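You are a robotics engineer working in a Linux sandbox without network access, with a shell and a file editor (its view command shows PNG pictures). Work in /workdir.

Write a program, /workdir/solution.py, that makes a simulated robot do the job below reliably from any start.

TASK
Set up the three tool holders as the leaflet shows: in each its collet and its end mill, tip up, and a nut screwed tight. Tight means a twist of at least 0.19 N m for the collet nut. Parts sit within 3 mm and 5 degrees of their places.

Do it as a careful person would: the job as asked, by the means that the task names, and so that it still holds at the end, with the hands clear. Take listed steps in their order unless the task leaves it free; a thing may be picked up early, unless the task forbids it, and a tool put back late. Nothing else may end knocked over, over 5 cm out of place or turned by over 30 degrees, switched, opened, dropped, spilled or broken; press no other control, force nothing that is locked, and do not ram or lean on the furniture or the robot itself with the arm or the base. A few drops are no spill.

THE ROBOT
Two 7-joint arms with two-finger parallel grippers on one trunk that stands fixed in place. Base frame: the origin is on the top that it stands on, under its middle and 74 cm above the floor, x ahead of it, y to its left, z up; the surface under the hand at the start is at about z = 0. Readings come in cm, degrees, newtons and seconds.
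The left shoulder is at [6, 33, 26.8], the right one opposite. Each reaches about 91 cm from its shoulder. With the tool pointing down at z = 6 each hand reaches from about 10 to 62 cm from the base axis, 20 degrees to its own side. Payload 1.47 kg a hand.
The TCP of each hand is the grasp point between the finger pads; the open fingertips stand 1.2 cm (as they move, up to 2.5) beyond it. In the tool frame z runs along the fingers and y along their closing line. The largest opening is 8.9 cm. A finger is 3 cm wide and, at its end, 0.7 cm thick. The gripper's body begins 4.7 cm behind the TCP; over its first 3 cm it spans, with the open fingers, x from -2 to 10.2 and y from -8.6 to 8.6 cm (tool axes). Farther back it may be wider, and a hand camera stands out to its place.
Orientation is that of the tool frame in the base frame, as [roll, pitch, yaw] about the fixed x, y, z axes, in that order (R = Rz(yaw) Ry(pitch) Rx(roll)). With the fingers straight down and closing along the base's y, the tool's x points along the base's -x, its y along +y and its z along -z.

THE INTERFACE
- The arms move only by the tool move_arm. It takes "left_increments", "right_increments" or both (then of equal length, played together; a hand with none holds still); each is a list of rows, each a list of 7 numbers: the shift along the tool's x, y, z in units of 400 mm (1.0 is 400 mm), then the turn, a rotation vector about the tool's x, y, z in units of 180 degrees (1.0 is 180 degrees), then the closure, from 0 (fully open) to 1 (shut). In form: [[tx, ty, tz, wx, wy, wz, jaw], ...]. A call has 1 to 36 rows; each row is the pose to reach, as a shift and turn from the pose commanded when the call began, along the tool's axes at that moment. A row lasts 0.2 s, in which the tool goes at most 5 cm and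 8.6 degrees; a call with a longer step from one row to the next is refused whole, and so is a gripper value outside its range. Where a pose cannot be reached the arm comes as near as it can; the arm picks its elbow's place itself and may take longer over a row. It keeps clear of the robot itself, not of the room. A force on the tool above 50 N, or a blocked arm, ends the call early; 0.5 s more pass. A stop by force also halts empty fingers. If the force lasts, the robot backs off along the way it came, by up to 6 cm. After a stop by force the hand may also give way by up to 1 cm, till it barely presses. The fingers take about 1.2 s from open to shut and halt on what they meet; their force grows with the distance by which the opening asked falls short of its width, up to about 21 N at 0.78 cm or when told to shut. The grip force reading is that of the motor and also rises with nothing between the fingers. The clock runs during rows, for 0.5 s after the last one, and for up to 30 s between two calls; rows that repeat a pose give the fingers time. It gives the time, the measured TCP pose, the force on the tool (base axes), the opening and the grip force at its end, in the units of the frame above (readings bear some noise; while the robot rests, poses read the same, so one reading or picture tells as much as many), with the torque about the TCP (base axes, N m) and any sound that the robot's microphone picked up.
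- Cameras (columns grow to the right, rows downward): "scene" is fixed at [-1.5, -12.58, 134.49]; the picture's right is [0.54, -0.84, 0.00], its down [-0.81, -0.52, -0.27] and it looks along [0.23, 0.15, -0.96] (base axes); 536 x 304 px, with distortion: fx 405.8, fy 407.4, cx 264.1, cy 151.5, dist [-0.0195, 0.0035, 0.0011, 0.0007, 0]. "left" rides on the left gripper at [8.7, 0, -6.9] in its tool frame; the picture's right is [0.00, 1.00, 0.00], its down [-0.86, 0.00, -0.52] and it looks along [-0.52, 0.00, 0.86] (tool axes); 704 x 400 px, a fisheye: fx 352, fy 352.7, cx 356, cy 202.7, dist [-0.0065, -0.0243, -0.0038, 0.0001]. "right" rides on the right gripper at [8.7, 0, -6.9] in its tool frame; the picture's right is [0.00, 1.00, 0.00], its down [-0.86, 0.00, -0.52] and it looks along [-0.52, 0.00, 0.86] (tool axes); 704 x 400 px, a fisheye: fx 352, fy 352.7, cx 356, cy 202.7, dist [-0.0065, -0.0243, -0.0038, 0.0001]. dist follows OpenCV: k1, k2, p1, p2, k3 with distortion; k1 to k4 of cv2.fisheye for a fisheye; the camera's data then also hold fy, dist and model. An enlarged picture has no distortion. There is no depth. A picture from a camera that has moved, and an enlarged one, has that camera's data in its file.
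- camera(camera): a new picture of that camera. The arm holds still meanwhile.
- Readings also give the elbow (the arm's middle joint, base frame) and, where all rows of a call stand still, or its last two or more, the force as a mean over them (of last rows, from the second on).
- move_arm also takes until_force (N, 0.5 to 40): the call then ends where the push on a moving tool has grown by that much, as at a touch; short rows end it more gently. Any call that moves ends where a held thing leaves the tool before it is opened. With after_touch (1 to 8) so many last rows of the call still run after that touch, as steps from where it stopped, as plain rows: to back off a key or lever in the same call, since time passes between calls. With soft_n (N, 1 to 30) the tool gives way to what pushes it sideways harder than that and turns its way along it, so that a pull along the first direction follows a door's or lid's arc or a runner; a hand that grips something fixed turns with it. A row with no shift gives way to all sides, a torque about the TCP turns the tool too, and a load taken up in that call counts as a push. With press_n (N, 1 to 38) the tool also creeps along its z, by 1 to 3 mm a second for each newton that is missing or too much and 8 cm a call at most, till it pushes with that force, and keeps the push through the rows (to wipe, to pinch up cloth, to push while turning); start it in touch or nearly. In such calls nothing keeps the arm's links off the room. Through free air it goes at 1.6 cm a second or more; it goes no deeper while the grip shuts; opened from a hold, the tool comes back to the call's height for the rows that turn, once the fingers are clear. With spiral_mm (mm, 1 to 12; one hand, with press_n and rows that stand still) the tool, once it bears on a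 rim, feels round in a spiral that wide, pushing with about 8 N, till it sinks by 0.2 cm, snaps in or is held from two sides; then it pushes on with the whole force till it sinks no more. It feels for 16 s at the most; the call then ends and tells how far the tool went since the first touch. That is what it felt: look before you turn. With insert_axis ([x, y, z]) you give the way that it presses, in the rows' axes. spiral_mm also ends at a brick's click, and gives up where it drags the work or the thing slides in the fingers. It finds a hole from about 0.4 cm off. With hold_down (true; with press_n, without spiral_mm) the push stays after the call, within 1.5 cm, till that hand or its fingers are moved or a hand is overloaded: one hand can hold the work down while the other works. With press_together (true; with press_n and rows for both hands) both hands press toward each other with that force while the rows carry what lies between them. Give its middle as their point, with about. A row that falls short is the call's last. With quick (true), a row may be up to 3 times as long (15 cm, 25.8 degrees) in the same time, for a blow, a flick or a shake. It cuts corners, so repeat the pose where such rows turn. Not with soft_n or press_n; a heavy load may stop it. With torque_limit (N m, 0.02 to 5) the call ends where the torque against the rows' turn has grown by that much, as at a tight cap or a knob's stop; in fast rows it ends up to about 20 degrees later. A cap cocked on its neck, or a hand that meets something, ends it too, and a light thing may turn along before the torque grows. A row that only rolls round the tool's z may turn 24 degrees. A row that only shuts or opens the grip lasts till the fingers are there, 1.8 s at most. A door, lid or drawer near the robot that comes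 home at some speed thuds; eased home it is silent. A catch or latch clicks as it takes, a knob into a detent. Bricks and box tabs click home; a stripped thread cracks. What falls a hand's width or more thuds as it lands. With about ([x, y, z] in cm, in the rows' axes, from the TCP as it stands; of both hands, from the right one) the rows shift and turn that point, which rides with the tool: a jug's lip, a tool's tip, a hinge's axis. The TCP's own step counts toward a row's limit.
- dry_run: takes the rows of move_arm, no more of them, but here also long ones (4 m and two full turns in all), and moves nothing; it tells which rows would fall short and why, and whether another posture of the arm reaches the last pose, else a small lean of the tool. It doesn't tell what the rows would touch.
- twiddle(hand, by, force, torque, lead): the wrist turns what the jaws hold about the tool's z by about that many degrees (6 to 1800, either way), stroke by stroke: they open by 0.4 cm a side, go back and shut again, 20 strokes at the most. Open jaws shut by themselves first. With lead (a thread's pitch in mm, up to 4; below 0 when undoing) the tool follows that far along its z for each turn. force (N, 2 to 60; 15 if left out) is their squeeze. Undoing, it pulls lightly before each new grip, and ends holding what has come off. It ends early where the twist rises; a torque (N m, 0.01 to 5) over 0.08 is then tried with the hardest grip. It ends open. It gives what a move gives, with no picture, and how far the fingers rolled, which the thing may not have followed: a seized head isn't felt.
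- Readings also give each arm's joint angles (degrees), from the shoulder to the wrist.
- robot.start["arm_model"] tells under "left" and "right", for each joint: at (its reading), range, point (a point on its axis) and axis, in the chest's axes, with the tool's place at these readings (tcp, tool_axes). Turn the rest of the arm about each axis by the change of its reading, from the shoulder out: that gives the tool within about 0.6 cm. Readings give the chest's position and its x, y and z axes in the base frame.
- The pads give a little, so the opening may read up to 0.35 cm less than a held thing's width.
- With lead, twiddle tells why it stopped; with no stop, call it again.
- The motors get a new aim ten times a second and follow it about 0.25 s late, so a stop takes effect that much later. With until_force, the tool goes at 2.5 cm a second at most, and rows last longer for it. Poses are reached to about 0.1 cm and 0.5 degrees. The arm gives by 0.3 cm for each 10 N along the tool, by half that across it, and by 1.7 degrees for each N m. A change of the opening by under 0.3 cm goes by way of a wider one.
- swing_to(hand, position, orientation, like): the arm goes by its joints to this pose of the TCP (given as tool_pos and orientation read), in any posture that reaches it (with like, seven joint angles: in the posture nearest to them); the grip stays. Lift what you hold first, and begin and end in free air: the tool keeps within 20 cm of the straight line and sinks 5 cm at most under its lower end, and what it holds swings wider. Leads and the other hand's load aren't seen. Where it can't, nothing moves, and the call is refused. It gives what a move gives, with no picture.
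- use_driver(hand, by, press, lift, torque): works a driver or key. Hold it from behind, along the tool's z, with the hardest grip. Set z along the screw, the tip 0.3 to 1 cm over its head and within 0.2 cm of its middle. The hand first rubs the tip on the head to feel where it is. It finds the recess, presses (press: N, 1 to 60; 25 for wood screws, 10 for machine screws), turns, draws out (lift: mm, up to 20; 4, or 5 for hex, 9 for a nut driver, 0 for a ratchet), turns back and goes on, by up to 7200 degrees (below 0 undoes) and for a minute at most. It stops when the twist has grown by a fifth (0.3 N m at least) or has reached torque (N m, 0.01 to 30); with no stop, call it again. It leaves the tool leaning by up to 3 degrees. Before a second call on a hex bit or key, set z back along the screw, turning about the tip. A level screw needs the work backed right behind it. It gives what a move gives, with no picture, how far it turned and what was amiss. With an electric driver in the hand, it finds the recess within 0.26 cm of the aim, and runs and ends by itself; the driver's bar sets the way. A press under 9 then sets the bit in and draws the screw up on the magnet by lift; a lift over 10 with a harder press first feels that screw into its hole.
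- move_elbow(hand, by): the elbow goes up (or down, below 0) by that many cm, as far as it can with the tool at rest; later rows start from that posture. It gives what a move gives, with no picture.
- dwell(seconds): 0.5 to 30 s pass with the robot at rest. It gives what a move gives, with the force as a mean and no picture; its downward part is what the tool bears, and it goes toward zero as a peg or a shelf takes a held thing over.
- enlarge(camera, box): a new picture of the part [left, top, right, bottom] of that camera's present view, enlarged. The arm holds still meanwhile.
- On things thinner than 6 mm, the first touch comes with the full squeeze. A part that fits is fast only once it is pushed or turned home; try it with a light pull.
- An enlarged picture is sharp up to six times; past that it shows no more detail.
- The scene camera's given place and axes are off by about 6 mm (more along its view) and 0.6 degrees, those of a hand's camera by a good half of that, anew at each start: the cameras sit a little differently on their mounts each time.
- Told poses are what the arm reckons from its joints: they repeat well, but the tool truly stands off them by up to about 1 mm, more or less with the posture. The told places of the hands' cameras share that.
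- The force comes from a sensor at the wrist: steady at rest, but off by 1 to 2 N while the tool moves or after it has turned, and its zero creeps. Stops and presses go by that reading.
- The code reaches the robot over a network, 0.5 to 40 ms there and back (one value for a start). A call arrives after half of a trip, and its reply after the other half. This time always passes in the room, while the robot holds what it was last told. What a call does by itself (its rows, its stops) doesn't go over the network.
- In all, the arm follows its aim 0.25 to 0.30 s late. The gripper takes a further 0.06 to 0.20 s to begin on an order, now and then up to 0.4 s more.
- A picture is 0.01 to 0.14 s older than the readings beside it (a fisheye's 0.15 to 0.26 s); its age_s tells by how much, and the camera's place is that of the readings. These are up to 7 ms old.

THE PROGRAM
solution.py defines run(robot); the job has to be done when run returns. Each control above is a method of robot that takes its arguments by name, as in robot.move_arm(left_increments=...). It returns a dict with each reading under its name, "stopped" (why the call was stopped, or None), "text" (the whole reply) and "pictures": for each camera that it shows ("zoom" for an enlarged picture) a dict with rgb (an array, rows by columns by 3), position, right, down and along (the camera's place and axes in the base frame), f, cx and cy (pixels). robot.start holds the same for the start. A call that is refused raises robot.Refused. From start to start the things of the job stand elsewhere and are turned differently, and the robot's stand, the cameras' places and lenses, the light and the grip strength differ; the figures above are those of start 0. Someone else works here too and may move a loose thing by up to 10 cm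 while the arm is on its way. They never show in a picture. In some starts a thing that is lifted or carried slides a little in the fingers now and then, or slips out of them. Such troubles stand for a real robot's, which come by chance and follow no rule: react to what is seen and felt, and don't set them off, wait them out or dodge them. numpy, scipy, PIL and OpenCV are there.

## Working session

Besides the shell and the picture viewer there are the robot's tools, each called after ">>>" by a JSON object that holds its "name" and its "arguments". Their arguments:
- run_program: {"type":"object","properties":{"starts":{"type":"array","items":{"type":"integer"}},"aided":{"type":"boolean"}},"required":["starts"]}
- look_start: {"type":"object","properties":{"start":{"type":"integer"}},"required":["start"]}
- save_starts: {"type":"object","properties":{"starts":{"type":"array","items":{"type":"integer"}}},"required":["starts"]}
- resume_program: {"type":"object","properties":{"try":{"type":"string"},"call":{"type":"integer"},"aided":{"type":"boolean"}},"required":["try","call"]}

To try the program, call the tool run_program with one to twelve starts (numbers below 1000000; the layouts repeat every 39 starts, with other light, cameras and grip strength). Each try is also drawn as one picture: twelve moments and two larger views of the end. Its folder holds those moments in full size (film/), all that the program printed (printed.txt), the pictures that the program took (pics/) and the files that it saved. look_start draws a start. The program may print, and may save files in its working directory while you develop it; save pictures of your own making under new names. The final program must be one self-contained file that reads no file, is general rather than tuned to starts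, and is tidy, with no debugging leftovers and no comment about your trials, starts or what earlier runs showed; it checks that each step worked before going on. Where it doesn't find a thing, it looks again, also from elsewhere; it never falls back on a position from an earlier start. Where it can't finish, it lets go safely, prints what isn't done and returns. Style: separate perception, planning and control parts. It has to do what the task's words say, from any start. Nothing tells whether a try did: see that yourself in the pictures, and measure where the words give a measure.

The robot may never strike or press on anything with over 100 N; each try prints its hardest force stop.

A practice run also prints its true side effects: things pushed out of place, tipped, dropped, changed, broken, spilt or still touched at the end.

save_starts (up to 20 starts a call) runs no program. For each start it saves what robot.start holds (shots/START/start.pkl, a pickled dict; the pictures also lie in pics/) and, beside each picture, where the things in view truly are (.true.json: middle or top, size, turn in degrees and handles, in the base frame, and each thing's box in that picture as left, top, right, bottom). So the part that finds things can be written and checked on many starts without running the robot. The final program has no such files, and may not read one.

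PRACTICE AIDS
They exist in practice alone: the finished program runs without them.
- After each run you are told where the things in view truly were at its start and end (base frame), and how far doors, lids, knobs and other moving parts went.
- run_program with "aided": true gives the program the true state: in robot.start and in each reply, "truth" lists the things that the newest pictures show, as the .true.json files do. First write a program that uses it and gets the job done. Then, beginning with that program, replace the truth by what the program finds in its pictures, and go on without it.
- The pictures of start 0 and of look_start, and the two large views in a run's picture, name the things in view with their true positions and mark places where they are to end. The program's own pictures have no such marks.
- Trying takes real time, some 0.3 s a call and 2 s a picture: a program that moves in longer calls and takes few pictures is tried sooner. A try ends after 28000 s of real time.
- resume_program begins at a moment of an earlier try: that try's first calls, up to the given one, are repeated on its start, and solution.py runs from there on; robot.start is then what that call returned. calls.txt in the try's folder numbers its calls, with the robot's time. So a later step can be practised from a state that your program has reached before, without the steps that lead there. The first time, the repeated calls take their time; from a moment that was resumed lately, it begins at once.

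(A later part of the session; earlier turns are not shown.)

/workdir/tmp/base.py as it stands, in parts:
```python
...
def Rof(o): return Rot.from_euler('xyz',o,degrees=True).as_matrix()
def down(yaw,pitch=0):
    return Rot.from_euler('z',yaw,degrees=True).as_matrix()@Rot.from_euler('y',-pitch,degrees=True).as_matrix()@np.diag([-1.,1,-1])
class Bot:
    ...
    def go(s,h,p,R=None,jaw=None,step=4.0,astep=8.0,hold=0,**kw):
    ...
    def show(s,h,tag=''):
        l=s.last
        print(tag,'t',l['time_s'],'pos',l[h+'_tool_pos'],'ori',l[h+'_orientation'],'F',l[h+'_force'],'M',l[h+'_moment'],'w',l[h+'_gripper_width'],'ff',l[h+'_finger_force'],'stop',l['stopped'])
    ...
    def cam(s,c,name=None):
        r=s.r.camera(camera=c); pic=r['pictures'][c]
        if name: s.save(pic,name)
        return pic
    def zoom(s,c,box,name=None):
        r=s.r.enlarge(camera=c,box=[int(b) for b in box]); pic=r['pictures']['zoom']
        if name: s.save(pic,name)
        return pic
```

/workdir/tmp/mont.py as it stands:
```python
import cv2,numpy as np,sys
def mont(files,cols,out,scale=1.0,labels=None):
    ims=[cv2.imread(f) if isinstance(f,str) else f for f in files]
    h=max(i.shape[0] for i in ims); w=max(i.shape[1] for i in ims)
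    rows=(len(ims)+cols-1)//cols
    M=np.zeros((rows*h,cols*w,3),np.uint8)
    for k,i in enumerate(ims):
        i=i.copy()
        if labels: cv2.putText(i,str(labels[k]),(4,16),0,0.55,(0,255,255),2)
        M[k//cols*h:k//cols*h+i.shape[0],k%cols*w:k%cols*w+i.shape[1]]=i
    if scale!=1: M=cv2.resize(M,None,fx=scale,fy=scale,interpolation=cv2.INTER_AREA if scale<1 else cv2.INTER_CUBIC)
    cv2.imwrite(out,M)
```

View /workdir/tmp/m24.png

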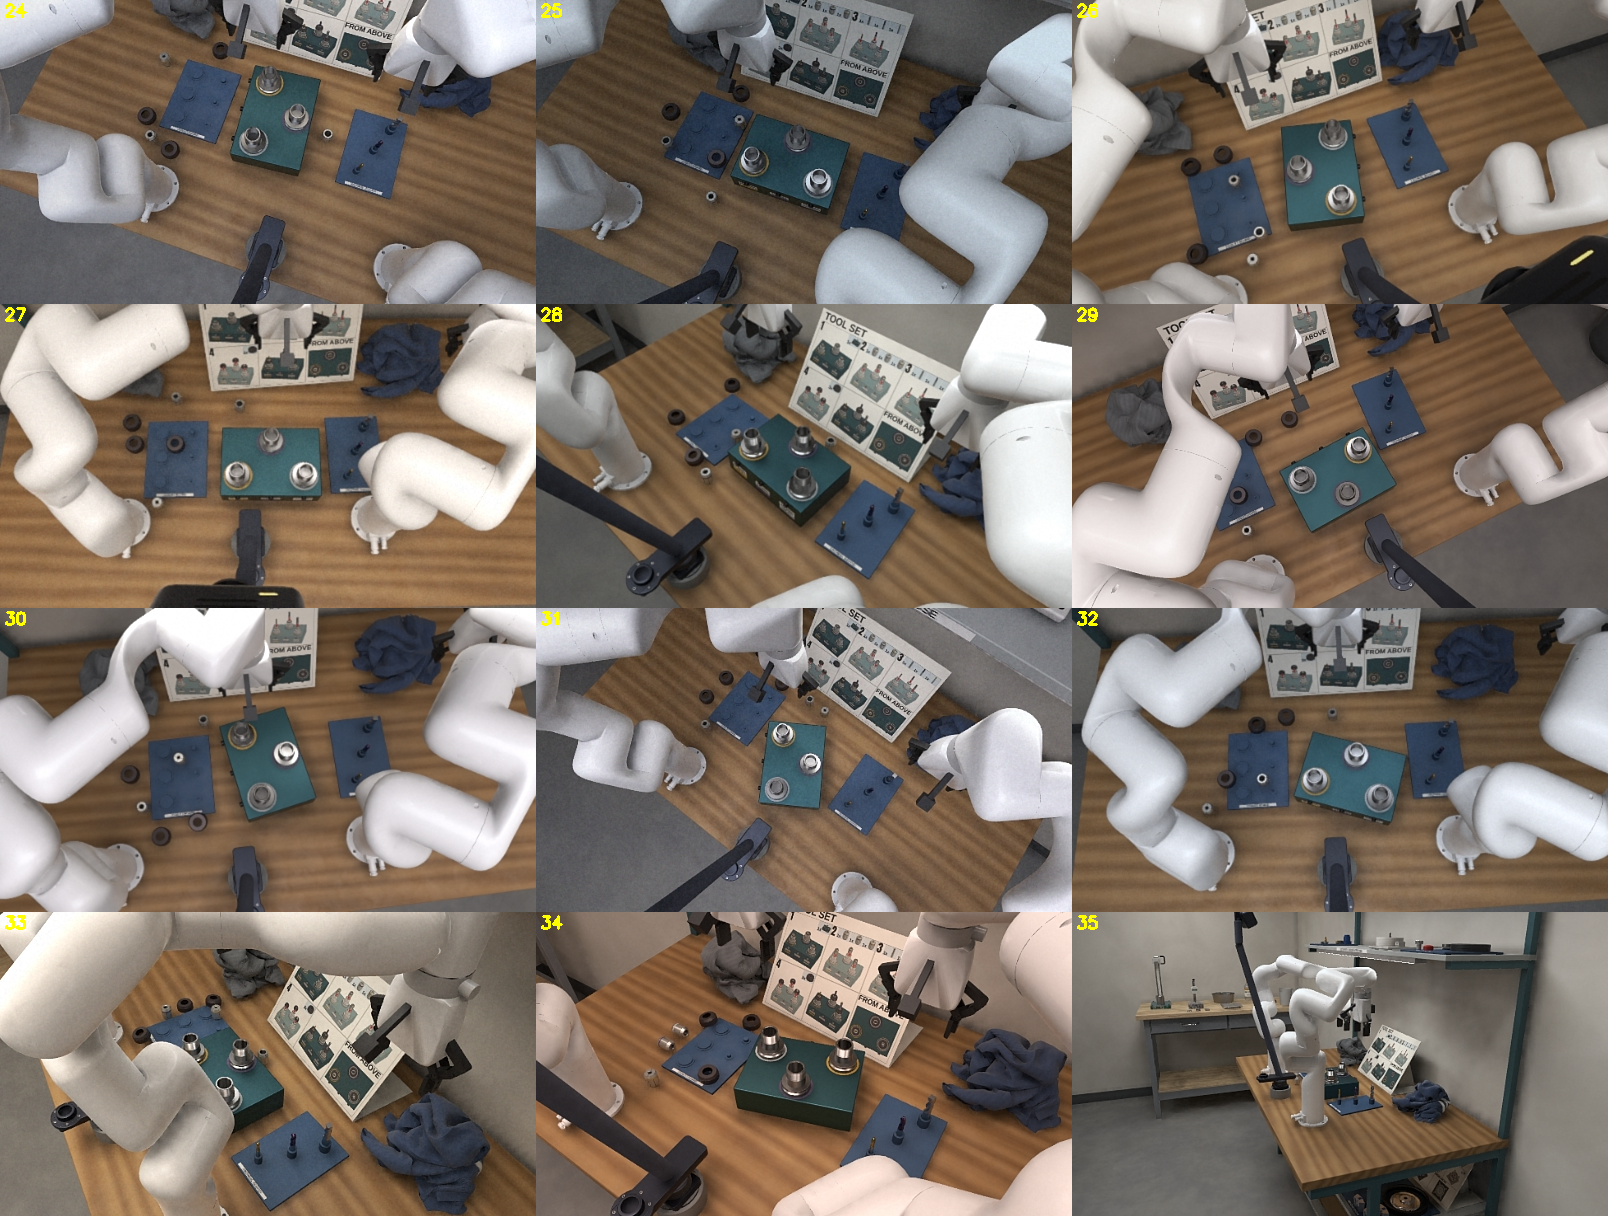

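```bash
cd /workdir; cat >> tmp/base.py <<'E'
CAMP=np.array([8.7,0,-6.9])
def fish_px(pic,P):
    d=np.array(P,float)-pic['position']; x,y,z=d@pic['right'],d@pic['down'],d@pic['along']
    r=math.hypot(x,y); th=math.atan2(r,z); k=pic['dist']
    td=th*(1+k[0]*th**2+k[1]*th**4+k[2]*th**6+k[3]*th**8)
    return pic['cx']+pic['f']*td*x/max(r,1e-9), pic['cy']+pic['fy']*td*y/max(r,1e-9)
def zoom_at(b,h,P,half,name):
    pic=dict(b.r.start['pictures'][h]); R=Rof(b.last[h+'_orientation'])
    pic['position']=np.array(b.last[h+'_tool_pos'])+R@CAMP
    pic['right']=R@[0,1,0]; pic['down']=R@[-.857,0,-.516]; pic['along']=R@[-.516,0,.857]
    u,v=fish_px(pic,P); r=half/np.linalg.norm(P-pic['position'])*352
    return b.zoom(h,[max(0,u-r),max(0,v-r),min(704,u+r),min(400,v+r)],name)
E
cat tmp/base.py > solution.py; cat >> solution.py <<'E'
def run(robot):
    b=Bot(robot)
    b.go('left',[38,8,34])
    b.go('right',[38,-28,34])
    # straight-down views of the block
    b.go('left',[36,6,40],down(0,-31)); b.show('left')
    b.cam('left','top'); b.zoom('left',[196,40,516,360],'top_z')
    a=math.radians(18); Rb=np.array([[math.cos(a),-math.sin(a)],[math.sin(a),math.cos(a)]])
    H=np.r_[np.array([32.1,5.6])+Rb@[8.5,-3.5],13.3]
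    for i,(yaw,pit,z) in enumerate([(0,0,19),(60,0,19),(120,0,19),(180,0,19),(0,35,19),(0,-25,22)]):
        b.go('left',[H[0],H[1],26],down(yaw,0))
        b.go('left',[H[0],H[1],z],down(yaw,pit)); b.show('left')
        zoom_at(b,'left',H-[0,0,1.5],5,f'hold{i}')
        b.go('left',[H[0],H[1],26],down(yaw,0))
    b.go('left',[36,30,26],down(0,0))
    C=np.array([34.4,42.8,2.1])
    for i,(yaw,pit,z) in enumerate([(0,0,10),(0,35,8),(90,0,10)]):
        b.go('left',[C[0],C[1],16],down(yaw,0))
        b.go('left',[C[0],C[1],z],down(yaw,pit)); b.show('left')
        zoom_at(b,'left',C,3.5,f'col{i}')
    b.go('left',[C[0],C[1],16],down(90,0))
    C=np.array([46,41.8,1.1])
    for i,(yaw,pit,z) in enumerate([(0,0,9),(0,35,7)]):
        b.go('left',[C[0],C[1],16],down(yaw,0))
        b.go('left',[C[0],C[1],z],down(yaw,pit)); b.show('left')
        zoom_at(b,'left',C,3.5,f'nut{i}')
    b.go('left',[36,30,30],down(0,0))
    for i,C in enumerate([[26.9,-16.5,5],[33.9,-19.5,5],[40.9,-22.5,5.5]]):
        C=np.array(C)
        b.go('right',[C[0],C[1],26],down(90,0))
        b.go('right',[C[0],C[1],15],down(90,0)); b.show('right')
        zoom_at(b,'right',C+[0,0,1],4.5,f'mill{i}')
        b.go('right',[C[0],C[1]-6,12],down(90,35)); b.show('right')
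        zoom_at(b,'right',C,5.5,f'millb{i}')
        b.go('right',[C[0],C[1]-3,26],down(90,0))
    b.go('right',[33,-20,30],down(170,25)); b.show('right')
    b.cam('right','back0'); b.zoom('right',[176,0,536,360],'back0z')
    b.go('right',[33,-5,30],down(170,25)); b.show('right')
    b.cam('right','back1'); b.zoom('right',[176,0,536,360],'back1z')
E
```

```text
(no output)
```

>>> {"name": "run_program", "arguments": {"starts": [0]}}

```text
start 0: the program ran to its end; ended at 75 s after 71 calls; force stops 1, the hardest at 50 N; side effects: none; picture: runs/005_start0/film.png
truly, at the start (base frame, cm): setting block middle [32.1, 5.6, 6.7], turned 18.0 degrees; small collet middle [48.0, 22.3, 2.1], turned 167.0 degrees; small end mill middle [26.9, -16.5, 4.6], turned -90.0 degrees; medium collet middle [34.4, 42.8, 2.1], turned -142.0 degrees; medium end mill middle [33.9, -19.5, 5.0], turned -90.0 degrees; large collet middle [18.7, 38.4, 2.1], turned -27.0 degrees; large end mill middle [40.9, -22.5, 5.4], turned -90.0 degrees; collet nut middle [46.0, 41.8, 1.1], turned -174.0 degrees; collet nut middle [19.4, 26.5, 1.1], turned 114.0 degrees; collet nut middle [41.8, 29.6, 2.0], turned -177.0 degrees; end mill board middle [33.5, -19.5, 1.7], turned -90.0 degrees; leaflet middle [65.0, 11.8, 13.3], turned -87.0 degrees; collet board middle [33.5, 30.5, 0.9], turned -90.0 degrees; blue t-shirt middle [61.9, -34.3, 4.4], its own corners (two of the hem, then the upper outer ends) [[61.8, -22.0, 0.2], [62.6, -36.2, 0.1], [52.3, -24.1, 0.1], [67.6, -27.1, 0.1]], the middle of its top edge [58.5, -47.9, 0.5], 13% lying open; window housing middle [54.5, -10.5, 73.6], turned -90.0 degrees
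truly, at the end (base frame, cm): setting block middle [32.1, 5.6, 6.7], turned 18.0 degrees; small collet middle [48.0, 22.3, 2.1], turned 167.0 degrees; small end mill middle [26.9, -16.5, 4.6], turned -90.0 degrees; medium collet middle [34.4, 42.8, 2.1], turned -142.0 degrees; medium end mill middle [33.9, -19.5, 5.0], turned -90.0 degrees; large collet middle [18.7, 38.4, 2.1], turned -27.0 degrees; large end mill middle [40.9, -22.5, 5.4], turned -90.0 degrees; collet nut middle [46.0, 41.8, 1.1], turned -174.0 degrees; collet nut middle [19.4, 26.5, 1.1], turned 114.0 degrees; collet nut middle [41.8, 29.6, 2.0], turned -177.0 degrees; end mill board middle [33.5, -19.5, 1.7], turned -90.0 degrees; collet board middle [33.5, 30.5, 0.9], turned -90.0 degrees; leaflet middle [65.0, 11.8, 13.3], turned -87.0 degrees; grey t-shirt middle [61.4, 45.2, 5.4], its own corners (two of the hem, then the upper outer ends) [[58.5, 36.4, 0.2], [60.3, 41.2, 0.1], [67.5, 34.9, 1.7], [65.7, 38.0, 0.5]], the middle of its top edge [61.9, 48.2, 9.8], 10% lying open; blue t-shirt middle [61.9, -34.3, 4.4], its own corners (two of the hem, then the upper outer ends) [[61.8, -22.0, 0.2], [62.6, -36.2, 0.1], [52.3, -24.1, 0.1], [67.6, -27.1, 0.1]], the middle of its top edge [58.5, -47.9, 0.5], 13% lying open
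: the force on the tool passed its limit at 50 N (the readings are from after the stop); the commanded pose is now the measured one
 t 5.7 pos [41.37, 4.95, 19.06] ori [179.9, 0.1, -180.0] F [0.0, -0.4, 0.2] M [0.05, -0.01, 0.0] w 8.88 ff 0.1 stop None
 t 9.8 pos [41.37, 4.93, 19.1] ori [-179.9, 0.2, -120.0] F [-0.1, -0.5, 0.0] M [0.04, -0.05, 0.01] w 8.88 ff 0.1 stop None
 t 13.9 pos [41.36, 4.95, 19.03] ori [-179.7, -0.1, -60.0] F [-0.3, -0.3, 0.5] M [-0.01, -0.09, 0.01] w 8.88 ff 0.0 stop None
 t 18.0 pos [41.39, 4.99, 19.08] ori [-179.9, -0.1, -0.2] F [-0.7, -0.4, -0.1] M [0.01, -0.16, 0.02] w 8.88 ff 0.1 stop None
 t 26.0 pos [41.34, 4.95, 18.97] ori [180.0, 35.1, 179.8] F [-0.1, -0.2, -0.2] M [0.06, -0.05, 0.03] w 8.88 ff 0.1 stop None
 t 30.5 pos [41.37, 4.99, 22.0] ori [179.9, -24.7, 179.9] F [-0.2, 0.3, 0.2] M [-0.06, -0.02, 0.01] w 8.88 ff 0.0 stop None
 t 38.1 pos [34.55, 42.82, 10.04] ori [179.8, 0.0, -179.9] F [0.0, 0.1, 0.1] M [-0.01, 0.0, 0.0] w 8.88 ff 0.0 stop None
 t 41.7 pos [34.48, 42.82, 7.96] ori [179.9, 35.2, 179.8] F [-0.3, -0.2, -0.2] M [0.06, -0.08, 0.03] w 8.88 ff 0.0 stop None
 t 45.8 pos [34.43, 42.81, 10.01] ori [-179.9, 0.0, -90.1] F [-0.3, -0.3, 0.0] M [0.01, -0.08, 0.02] w 8.88 ff 0.1 stop None
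 t 50.7 pos [46.06, 41.78, 9.08] ori [180.0, -0.1, -180.0] F [0.1, -0.1, 0.2] M [0.01, 0.01, 0.0] w 8.88 ff 0.1 stop None
 t 54.4 pos [46.13, 41.86, 7.09] ori [179.8, 35.1, 179.7] F [0.1, -0.2, 0.1] M [0.05, -0.02, 0.02] w 8.88 ff 0.1 stop None
 t 60.7 pos [26.82, -16.5, 14.97] ori [180.0, 0.1, -90.0] F [-0.4, 0.7, 0.3] M [-0.11, -0.06, 0.0] w 8.88 ff 0.0 stop None
 t 61.7 pos [26.87, -17.68, 14.43] ori [179.8, 7.0, -90.1] F [-0.3, 0.4, 0.0] M [-0.06, -0.07, -0.01] w 8.88 ff 0.1 stop None
 t 65.5 pos [33.83, -13.63, 15.59] ori [-179.8, -28.2, -90.1] F [-0.4, 0.5, 0.7] M [-0.02, -0.06, 0.04] w 8.88 ff 0.1 stop None
 t 66.9 pos [33.83, -18.41, 15.85] ori [180.0, -2.9, -90.2] F [-0.2, 0.4, -0.1] M [-0.07, -0.05, 0.01] w 8.88 ff 0.0 stop None
 t 70.6 pos [39.49, -14.26, 16.28] ori [-179.9, -38.2, -90.3] F [-0.7, 0.7, 0.6] M [-0.02, -0.08, 0.07] w 8.88 ff 0.0 stop None
 t 72.0 pos [39.52, -17.8, 16.98] ori [-179.8, -19.6, -90.5] F [-0.5, 0.5, 0.3] M [-0.07, -0.08, 0.03] w 8.88 ff 0.0 stop None
 t 74.3 pos [39.37, -8.37, 20.92] ori [179.4, -44.4, -89.4] F [-0.6, 0.3, 0.3] M [0.0, -0.06, 0.07] w 8.88 ff 0.1 stop None
 t 75.1 pos [39.62, -8.43, 20.86] ori [179.4, -44.4, -89.4] F [-0.6, 0.2, 0.4] M [0.02, -0.07, 0.07] w 8.88 ff 0.1 stop None
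```

```bash
cd /workdir; d=runs/005_start0; head -c 700 $d/printed.txt; head -8 $d/calls.txt; python3 -c "
import sys,cv2; sys.path.insert(0,'tmp')
from mont import mont
d='$d/'
ims=[cv2.rotate(cv2.imread(d+f+'.png'),cv2.ROTATE_180) for f in ['top_z','hold0','hold2','hold4','col0','col1','nut0','nut1','mill0']]
mont(ims,3,'tmp/a.png',0.8)
"
```

```text
stopped stopped in row 4 (left hand): the force on the tool passed its limit at 50 N (the readings are from after the stop); the commanded pose is now the measured one
 t 3.3 pos [36.46, 6.58, 38.15] ori [-179.7, -20.6, 179.8] F [-0.1, 0.3, 0.1] M [-0.06, -0.01, 0.01] w 8.88 ff 0.0 stop stopped in row 4 (left hand): the force on the tool passed its limit at 50 N (the readings are from after the stop); the commanded pose is now the measured one
 t 5.7 pos [41.37, 4.95, 19.06] ori [179.9, 0.1, -180.0] F [0.0, -0.4, 0.2] M [0.05, -0.01, 0.0] w 8.88 ff 0.1 stop None
 t 9.8 pos [41.37, 4.93, 19.1] ori [-179.9, 0.2, -120.0] F [-0.1, -0.5, 0.0] M [0.04, -0.05, 0.01] w 8.88 ff 0.1 stop None
 t 13.9 1 1.0 s move_arm
2 1.9 s move_arm
3 3.3 s move_arm
4 3.3 s camera
5 3.4 s enlarge
6 4.7 s move_arm
7 5.7 s move_arm
8 5.7 s enlarge
```

View /workdir/tmp/a.png

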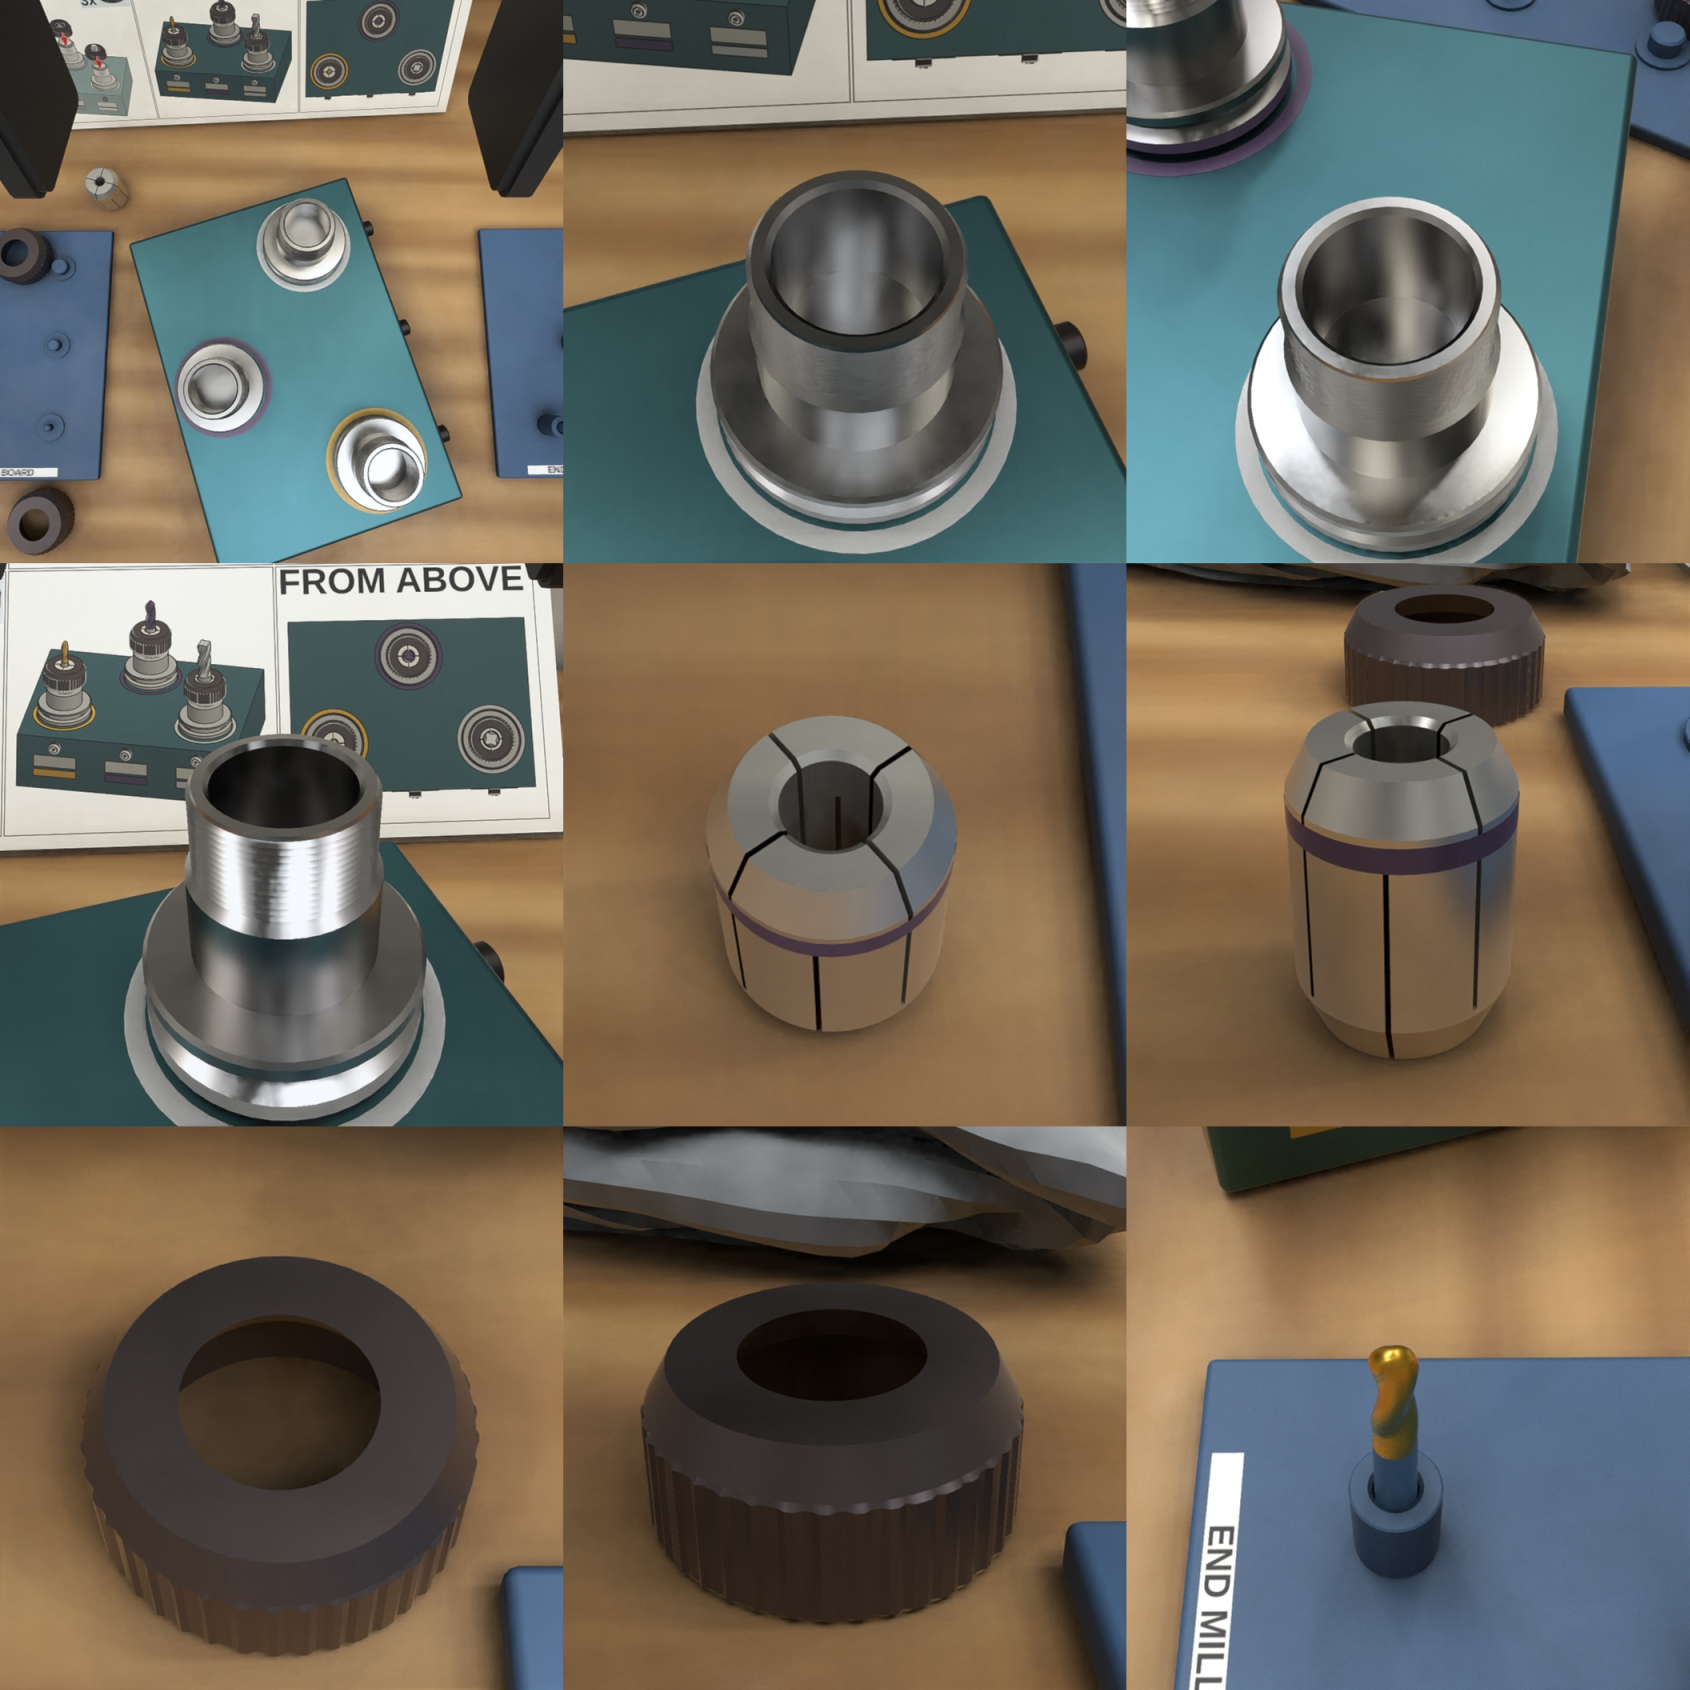

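```bash
cd /workdir; cat > tmp/cam.py <<'E'
import numpy as np, cv2, pickle, math
def load(f):
    p=pickle.load(open(f+'.pkl','rb')); p['rgb']=cv2.imread(f+'.png')[:,:,::-1].copy(); return p
def start(s): return pickle.load(open(f'/workdir/shots/{s}/start.pkl','rb'))
def proj(p,P):
    P=np.asarray(P,float); d=P-p['position']; x,y,z=d@p['right'],d@p['down'],d@p['along']
    m=p.get('model')
    if m=='fisheye':
        r=np.hypot(x,y); th=np.arctan2(r,z); k=p['dist']; td=th*(1+k[0]*th**2+k[1]*th**4+k[2]*th**6+k[3]*th**8)
        return np.stack([p['cx']+p['f']*td*x/r,p['cy']+p['fy']*td*y/r],-1)
    x,y=x/z,y/z
    if m=='radial':
        k=p['dist']; r2=x*x+y*y; s=1+k[0]*r2+k[1]*r2**2
        x,y=x*s+2*k[2]*x*y+k[3]*(r2+2*x*x),y*s+k[2]*(r2+2*y*y)+2*k[3]*x*y
    return np.stack([p['cx']+p['f']*x,p['cy']+p.get('fy',p['f'])*y],-1)
def ray(p,uv):
    uv=np.asarray(uv,float).reshape(-1,1,2); K=np.array([[p['f'],0,p['cx']],[0,p.get('fy',p['f']),p['cy']],[0,0,1]])
    m=p.get('model')
    if m=='fisheye': n=cv2.fisheye.undistortPoints(uv,K,np.array(p['dist']))
    else: n=cv2.undistortPoints(uv,K,np.array(p['dist']) if m else None)
    n=n.reshape(-1,2); d=n[:,:1]*p['right']+n[:,1:]*p['down']+p['along']
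    return d/np.linalg.norm(d,axis=1,keepdims=True)
def onz(p,uv,z):
    d=ray(p,uv); return p['position']+d*((z-p['position'][2])/d[:,2:])
E
python3 - <<'E'
import sys; sys.path.insert(0,'tmp')
from cam import *; from mont import mont
for s in range(39):
    p=start(s)['pictures']['scene']; d=start(s)
    print(s,p['position'],p['along'].round(2),round(p['f']),'|',d['left_tool_pos'],d['right_tool_pos'],round(d['pictures']['left']['f']),round(d['pictures']['right']['f']), d['pictures']['left']['rgb'].shape[:2])
ims=[]
for s,box in ((35,(140,0,500,230)),(6,(176,30,536,260)),(0,(176,0,536,230)),(27,(100,74,460,304))):
    p=start(s)['pictures']['scene']; im=p['rgb'][box[1]:box[3],box[0]:box[2],::-1]
    ims.append(cv2.resize(im,None,fx=2,fy=2,interpolation=cv2.INTER_CUBIC))
mont(ims,2,'tmp/a.png')
E
```

```text
0 [ -1.5  -12.58 134.49] [ 0.23  0.15 -0.96] 406 | [38.18, 8.43, 28.55] [40.56, -22.17, 30.84] 352 352 (400, 704)
1 [-17.16 -30.98  77.66] [ 0.53  0.42 -0.74] 406 | [38.3, 8.37, 29.16] [35.24, -17.12, 36.55] 352 352 (400, 704)
2 [ 10.95 -24.02 102.68] [ 0.23  0.24 -0.94] 406 | [38.36, 8.01, 35.41] [48.13, -39.61, 29.48] 352 352 (400, 704)
3 [-20.2  -41.4  119.27] [ 0.41  0.34 -0.85] 406 | [37.43, 11.47, 37.54] [38.01, -26.46, 29.18] 352 352 (400, 704)
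4 [-1.72 74.94 43.96] [ 0.46 -0.79 -0.4 ] 358 | [50.27, -0.03, 27.91] [38.39, -39.7, 31.91] 352 352 (400, 704)
5 [ 11.56  -4.06 105.82] [ 0.18  0.05 -0.98] 311 | [38.95, 4.12, 28.61] [36.75, -28.07, 37.95] 352 352 (400, 704)
6 [-6.07 85.74 40.33] [ 0.47 -0.82 -0.34] 344 | [37.63, 10.8, 33.77] [34.49, -18.63, 34.35] 352 352 (400, 704)
7 [ 10.81  -8.91 104.76] [ 0.22  0.08 -0.97] 406 | [46.29, -1.15, 36.51] [38.4, -36.65, 32.92] 352 352 (400, 704)
8 [-4.16  1.46 97.7 ] [ 0.4  -0.06 -0.91] 406 | [46.21, 2.51, 32.16] [31.37, -23.46, 38.07] 352 352 (400, 704)
9 [ -0.46  16.79 106.45] [ 0.28 -0.16 -0.95] 350 | [37.51, 11.23, 36.41] [37.88, -26.6, 30.81] 352 352 (400, 704)
10 [  5.84 -11.27 102.46] [ 0.22  0.14 -0.96] 329 | [36.59, 13.95, 33.2] [44.02, -29.34, 27.58] 352 352 (400, 704)
11 [  4.   -18.81  95.85] [ 0.27  0.16 -0.95] 309 | [49.01, 1.16, 31.65] [36.83, -28.08, 32.0] 352 352 (400, 704)
12 [  6.45   1.85 101.37] [ 0.25 -0.01 -0.97] 379 | [37.0, 12.68, 32.8] [41.3, -20.94, 28.89] 352 352 (400, 704)
13 [ -3.25  -3.92 103.03] [ 0.38 -0.06 -0.92] 406 | [38.56, -6.63, 35.67] [36.71, -51.37, 33.29] 352 352 (400, 704)
14 [ 14.32  -6.42 105.24] [ 0.12  0.02 -0.99] 344 | [46.27, 1.72, 36.08] [36.82, -35.68, 36.64] 352 352 (400, 704)
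15 [  4.15  -8.7  100.1 ] [ 0.22  0.12 -0.97] 347 | [42.94, 17.25, 29.85] [41.97, -19.64, 29.27] 352 352 (400, 704)
16 [ 5.53 -8.08 99.81] [ 0.2   0.08 -0.98] 359 | [37.99, 9.53, 37.22] [40.84, -21.63, 32.38] 352 352 (400, 704)
17 [ -9.56  -7.9  132.33] [ 0.28  0.09 -0.96] 406 | [46.27, -0.53, 36.3] [36.68, -28.23, 32.94] 352 352 (400, 704)
18 [ -2.35 -15.49 108.09] [ 0.26  0.06 -0.96] 355 | [36.48, 14.26, 32.37] [54.96, -33.05, 32.42] 352 352 (400, 704)
19 [  5.26 -10.77 100.2 ] [ 0.26  0.07 -0.96] 346 | [31.84, 3.89, 38.41] [35.93, -29.15, 36.8] 352 352 (400, 704)
20 [13.31 81.81 63.9 ] [ 0.2  -0.77 -0.61] 304 | [45.08, 10.45, 28.58] [34.63, -18.28, 38.07] 352 352 (400, 704)
21 [ -5.83   4.02 101.21] [ 0.39 -0.11 -0.92] 369 | [46.27, -0.43, 29.65] [41.51, -43.23, 34.8] 352 352 (400, 704)
22 [-22.98 -42.39 114.88] [ 0.4   0.38 -0.83] 406 | [30.36, 10.19, 38.41] [36.24, -14.89, 31.6] 352 352 (400, 704)
23 [-18.5  -33.93  78.01] [ 0.58  0.38 -0.72] 406 | [37.15, 12.41, 35.62] [33.75, -19.79, 34.64] 352 352 (400, 704)
24 [-1.97 -1.83 97.89] [ 0.27  0.09 -0.96] 372 | [36.72, 13.64, 36.19] [36.11, -15.21, 35.52] 352 352 (400, 704)
25 [  0.45 -20.1  102.23] [ 0.34  0.15 -0.93] 406 | [38.74, 5.81, 33.77] [47.75, -41.29, 30.51] 352 352 (400, 704)
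26 [-7.78  9.33 98.3 ] [ 0.38 -0.14 -0.92] 397 | [37.68, 10.73, 36.42] [36.69, -28.32, 34.43] 352 352 (400, 704)
27 [ -8.33  -2.72 109.3 ] [ 0.28 -0.   -0.96] 406 | [38.44, -7.59, 35.18] [39.91, -50.55, 29.23] 352 352 (400, 704)
28 [ -8.84 -39.94  84.46] [ 0.45  0.41 -0.79] 393 | [38.07, 9.2, 35.84] [43.18, -32.31, 29.67] 352 352 (400, 704)
29 [  2.89  12.67 104.  ] [ 0.24 -0.11 -0.96] 367 | [38.54, 6.97, 34.63] [42.46, -25.45, 29.11] 352 352 (400, 704)
30 [  2.51  -4.1  108.83] [ 0.24 -0.03 -0.97] 406 | [38.84, -5.04, 31.54] [41.95, -51.47, 30.23] 352 352 (400, 704)
31 [ 10.76 -10.13 100.79] [ 0.18  0.13 -0.98] 314 | [36.79, 13.47, 34.72] [38.69, -25.38, 34.33] 352 352 (400, 704)
32 [ -3.16  -0.95 109.52] [ 0.29 -0.02 -0.96] 406 | [46.2, -2.84, 31.84] [41.23, -50.64, 35.71] 352 352 (400, 704)
33 [  1.3  -65.2   80.03] [ 0.37  0.59 -0.72] 406 | [31.83, 4.17, 38.29] [39.94, -41.67, 36.98] 352 352 (400, 704)
34 [-18.17 -39.02  75.66] [ 0.58  0.38 -0.72] 405 | [31.67, 4.69, 37.07] [37.65, -26.89, 30.48] 352 352 (400, 704)
35 [ -42.49 -183.09   74.92] [ 0.35  0.89 -0.29] 406 | [37.46, 11.37, 29.78] [33.78, -19.88, 34.33] 352 352 (400, 704)
36 [  5.16   0.23 106.86] [ 0.22  0.   -0.98] 406 | [46.23, 1.22, 36.19] [35.24, -40.13, 38.08] 352 352 (400, 704)
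37 [  0.78   4.77 101.54] [ 0.26 -0.04 -0.96] 406 | [38.29, 8.24, 33.52] [39.19, -24.62, 33.54] 352 352 (400, 704)
38 [  1.85  13.34 100.61] [ 0.28 -0.23 -0.93] 330 | [49.69, -1.01, 29.49] [32.83, -42.09, 35.57] 352 352 (400, 704)
```

View /workdir/tmp/a.png

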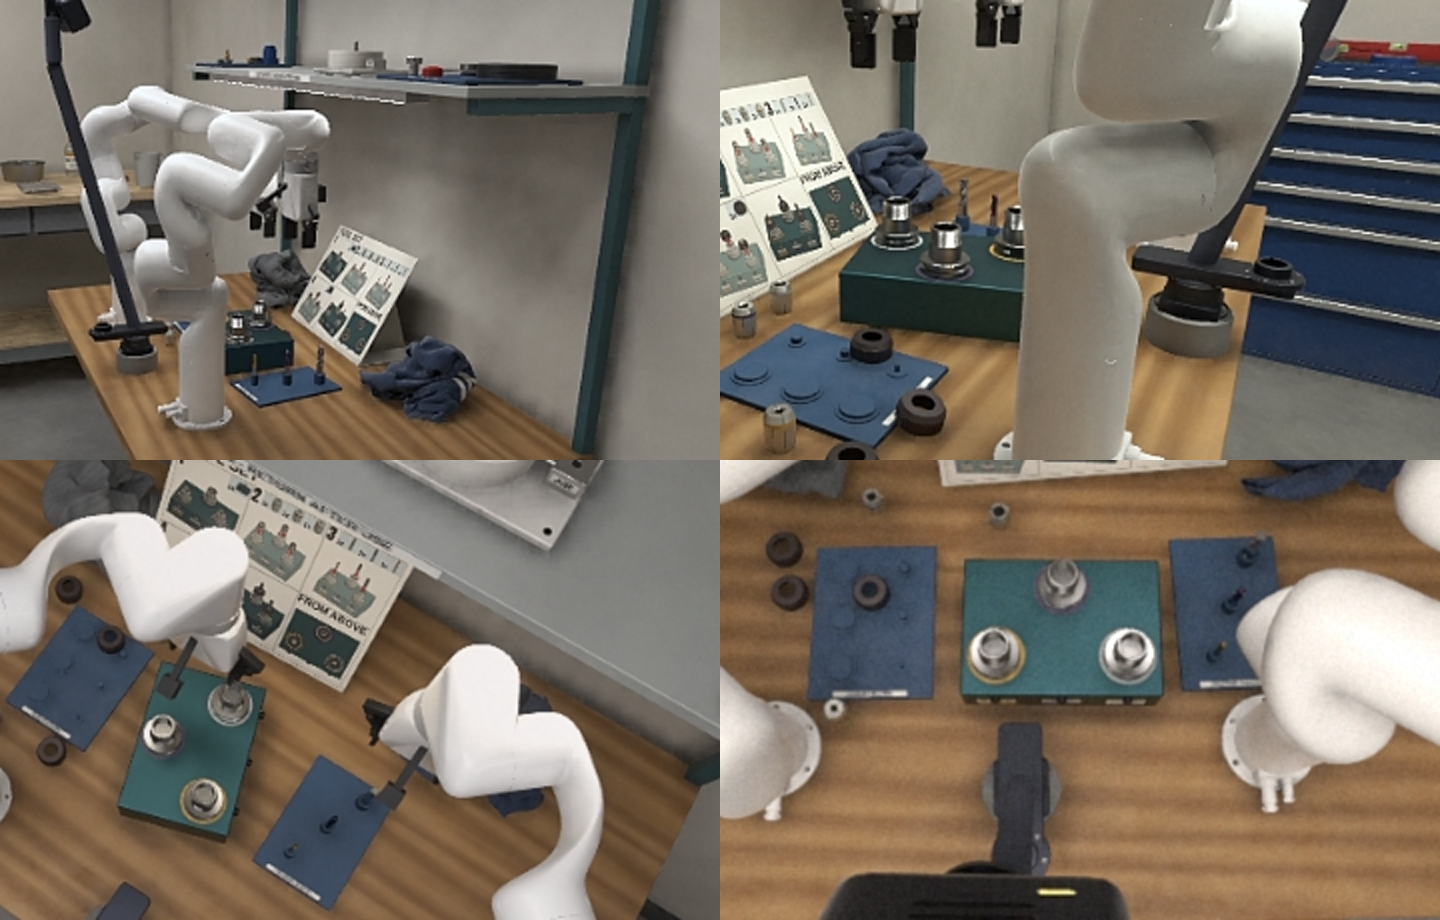

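```bash
cd /workdir; python3 - <<'E'
import sys; sys.path.insert(0,'tmp')
from cam import *; from mont import mont
p=start(0)['pictures']['scene']
print('shelf edge',onz(p,[[396,57.5],[533.5,142.5]],70))
p=start(35)['pictures']['scene']
def onx(p,uv,x):
    d=ray(p,uv); return p['position']+d*((x-p['position'][0])/d[:,:1])
for x in(36,40,43):
  print('lamp',x,onx(p,[[140+215/2,80/2],[140+405/2,102/2]],x).round(1),'shelf',onx(p,[[140+195/2,68/2],[140+467/2,86/2],[140+467/2,98/2],[140+467/2,113/2]],x).round(1))
p=start(27)['pictures']['scene']
for z in (9,11,13):print('bracket',onz(p,[[240,206.5],[260,206.5]],z).round(1))
print('foot',onz(p,[[100+262/2,74+335/2],[100+340/2,74+335/2]],4).round(1), 'rbase',onz(p,[[100+502/2,74+280/2]],0.5))
p=start(6)['pictures']['scene']
def ony(p,uv,y):
    d=ray(p,uv); return p['position']+d*((y-p['position'][1])/d[:,1:2])
print('bracket side',ony(p,[[176+(1134-720)/2,30+250/2],[176+(1134-720)/2,30+272/2],[176+(1295-720)/2,30+295/2]],2.5).round(1))
print('mast',ony(p,[[176+(1205-720)/2,30+255/2],[176+(1265-720)/2,30+140/2],[176+(1330-720)/2,30+5/2]],0).round(1))
print('column',ony(p,[[176+(1018-720)/2,30+350/2],[176+(1133-720)/2,30+350/2],[176+(1022-720)/2,30+160/2],[176+(1080-720)/2,30+122/2]],33).round(1))
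p=start(35)['pictures']['scene']
print('mast',ony(p,[[140+125/2,320/2],[140+52/2,60/2]],0).round(1))
# leaflet
p=start(6)['pictures']['scene']
im=p['rgb'][:,:,::-1].copy(); 
im=cv2.resize(im,None,fx=2.5,fy=2.5,interpolation=cv2.INTER_CUBIC)
c=np.array([63.9,5.0,0])
P=[c+[dx,dy,z] for dy in(-21,21) for dx,z in((-9.65,0),(9.65,0),(0,26.5),(9.65,26.5),(3,26.5),(6,26.5))]
for u in proj(p,np.array(P)): cv2.circle(im,(int(u[0]*2.5+.75),int(u[1]*2.5+.75)),3,(0,0,255),-1)
cv2.imwrite('tmp/a.png',im[100:560,200:800])
E
```

```text
shelf edge [[ 40.80925654 -13.10663909  70.        ]
 [ 39.40872305 -39.82092286  70.        ]]
lamp 36 [[ 36.   46.2  67.6]
 [ 36.  -56.6  66.8]] shelf [[ 36.   65.2  70.6]
 [ 36.  -74.3  70.1]
 [ 36.  -74.5  68.3]
 [ 36.  -74.8  66.1]]
lamp 40 [[ 40.   57.9  67.2]
 [ 40.  -50.1  66.4]] shelf [[ 40.   77.8  70.4]
 [ 40.  -68.7  69.9]
 [ 40.  -69.   68. ]
 [ 40.  -69.3  65.6]]
lamp 43 [[ 43.   66.7  66.9]
 [ 43.  -45.3  66.1]] shelf [[ 43.   87.3  70.3]
 [ 43.  -64.6  69.7]
 [ 43.  -64.8  67.8]
 [ 43.  -65.1  65.3]]
bracket [[ 7.1  3.1  9. ]
 [ 7.  -1.9  9. ]]
bracket [[ 6.8  3.  11. ]
 [ 6.7 -1.9 11. ]]
bracket [[ 6.5  2.9 13. ]
 [ 6.4 -1.9 13. ]]
foot [[-1.   5.6  4. ]
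 [-1.1 -4.3  4. ]] rbase [[  6.08154963 -26.11636333   0.5       ]]
bracket side [[ 7.9  2.5 11.1]
 [ 7.6  2.5  8.2]
 [-9.9  2.5  9. ]]
mast [[ 0.1  0.  11.1]
 [-4.1  0.  25.5]
 [-7.8  0.  39.7]]
column [[11.6 33.  10.7]
 [ 1.9 33.  13.3]
 [12.4 33.  27.8]
 [ 7.9 33.  31.3]]
mast [[ -3.3   0.   13.9]
 [-16.5   0.   73.7]]
```

View /workdir/tmp/a.png

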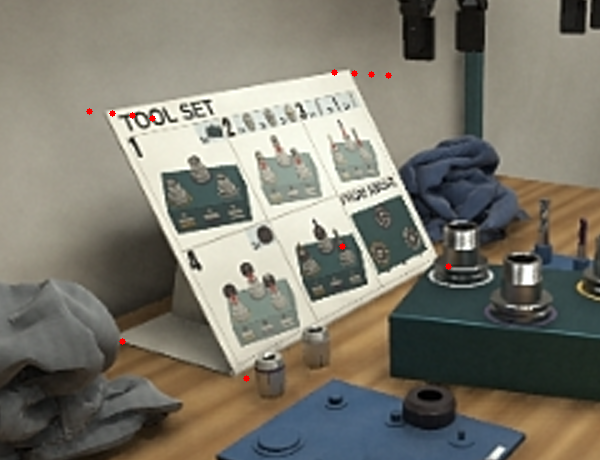

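```bash
cd /workdir; cat tmp/base.py > solution.py; cat >> solution.py <<'E'
def dry(b,h,p,R):
    d=b.R[h].T@(np.array(p,float)-b.p[h]); w=Rot.from_matrix(b.R[h].T@R).as_rotvec(degrees=True)
    t=time.time()
    r=b.r.dry_run(**{h+'_increments':[[float(x) for x in list(d/40)+list(w/180)+[0]]]})
    return r,time.time()-t
def run(robot):
    b=Bot(robot)
    b.go('left',[34,28,20],down(-90)); print(b.last['left_joint angles'])
    for r_ in (22,18,14,11):
        for yaw in (-90,):
            r,t=dry(b,'left',[6+r_,33,3.5],down(yaw)); print(r_,yaw,round(t,2),r['text'][:600])
    print(r.keys())
    for r_ in (24,20,17,14,12,10):
        try:
            b.go('left',[6+r_,33,12]); print(r_,b.last['left_tool_pos'],b.last['left_orientation'],b.last['left_joint angles'],b.last['stopped'], b.last['text'][:200] if 'time_s' not in b.last['text'][:8] else '')
        except robot.Refused as e: print('ref',e)
    print(b.last['text'])
    b.cam('scene','s0')
    t=time.time()
    r=robot.swing_to(hand='left',position=[34,20,25],orientation=[180,0,90],like=[30,0,0,130,0,50,-50]); print(time.time()-t,r['text'])
    r=robot.swing_to(hand='left',position=[34,20,25],orientation=[180,0,-90],like=[30,0,0,130,0,50,130]); print(r['time_s'],r['left_joint angles'],r['left_tool_pos'],r['left_orientation'])
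    try:
        r=robot.swing_to(hand='left',position=[19,33,12],orientation=[180,0,90],like=[0,30,0,165,170,-10,-90]); print(r['time_s'],r['left_joint angles'],r['left_tool_pos'],r['left_orientation'])
    except robot.Refused as e: print('ref',e)
    b.cam('scene','s1')
E
```

```text
(no output)
```

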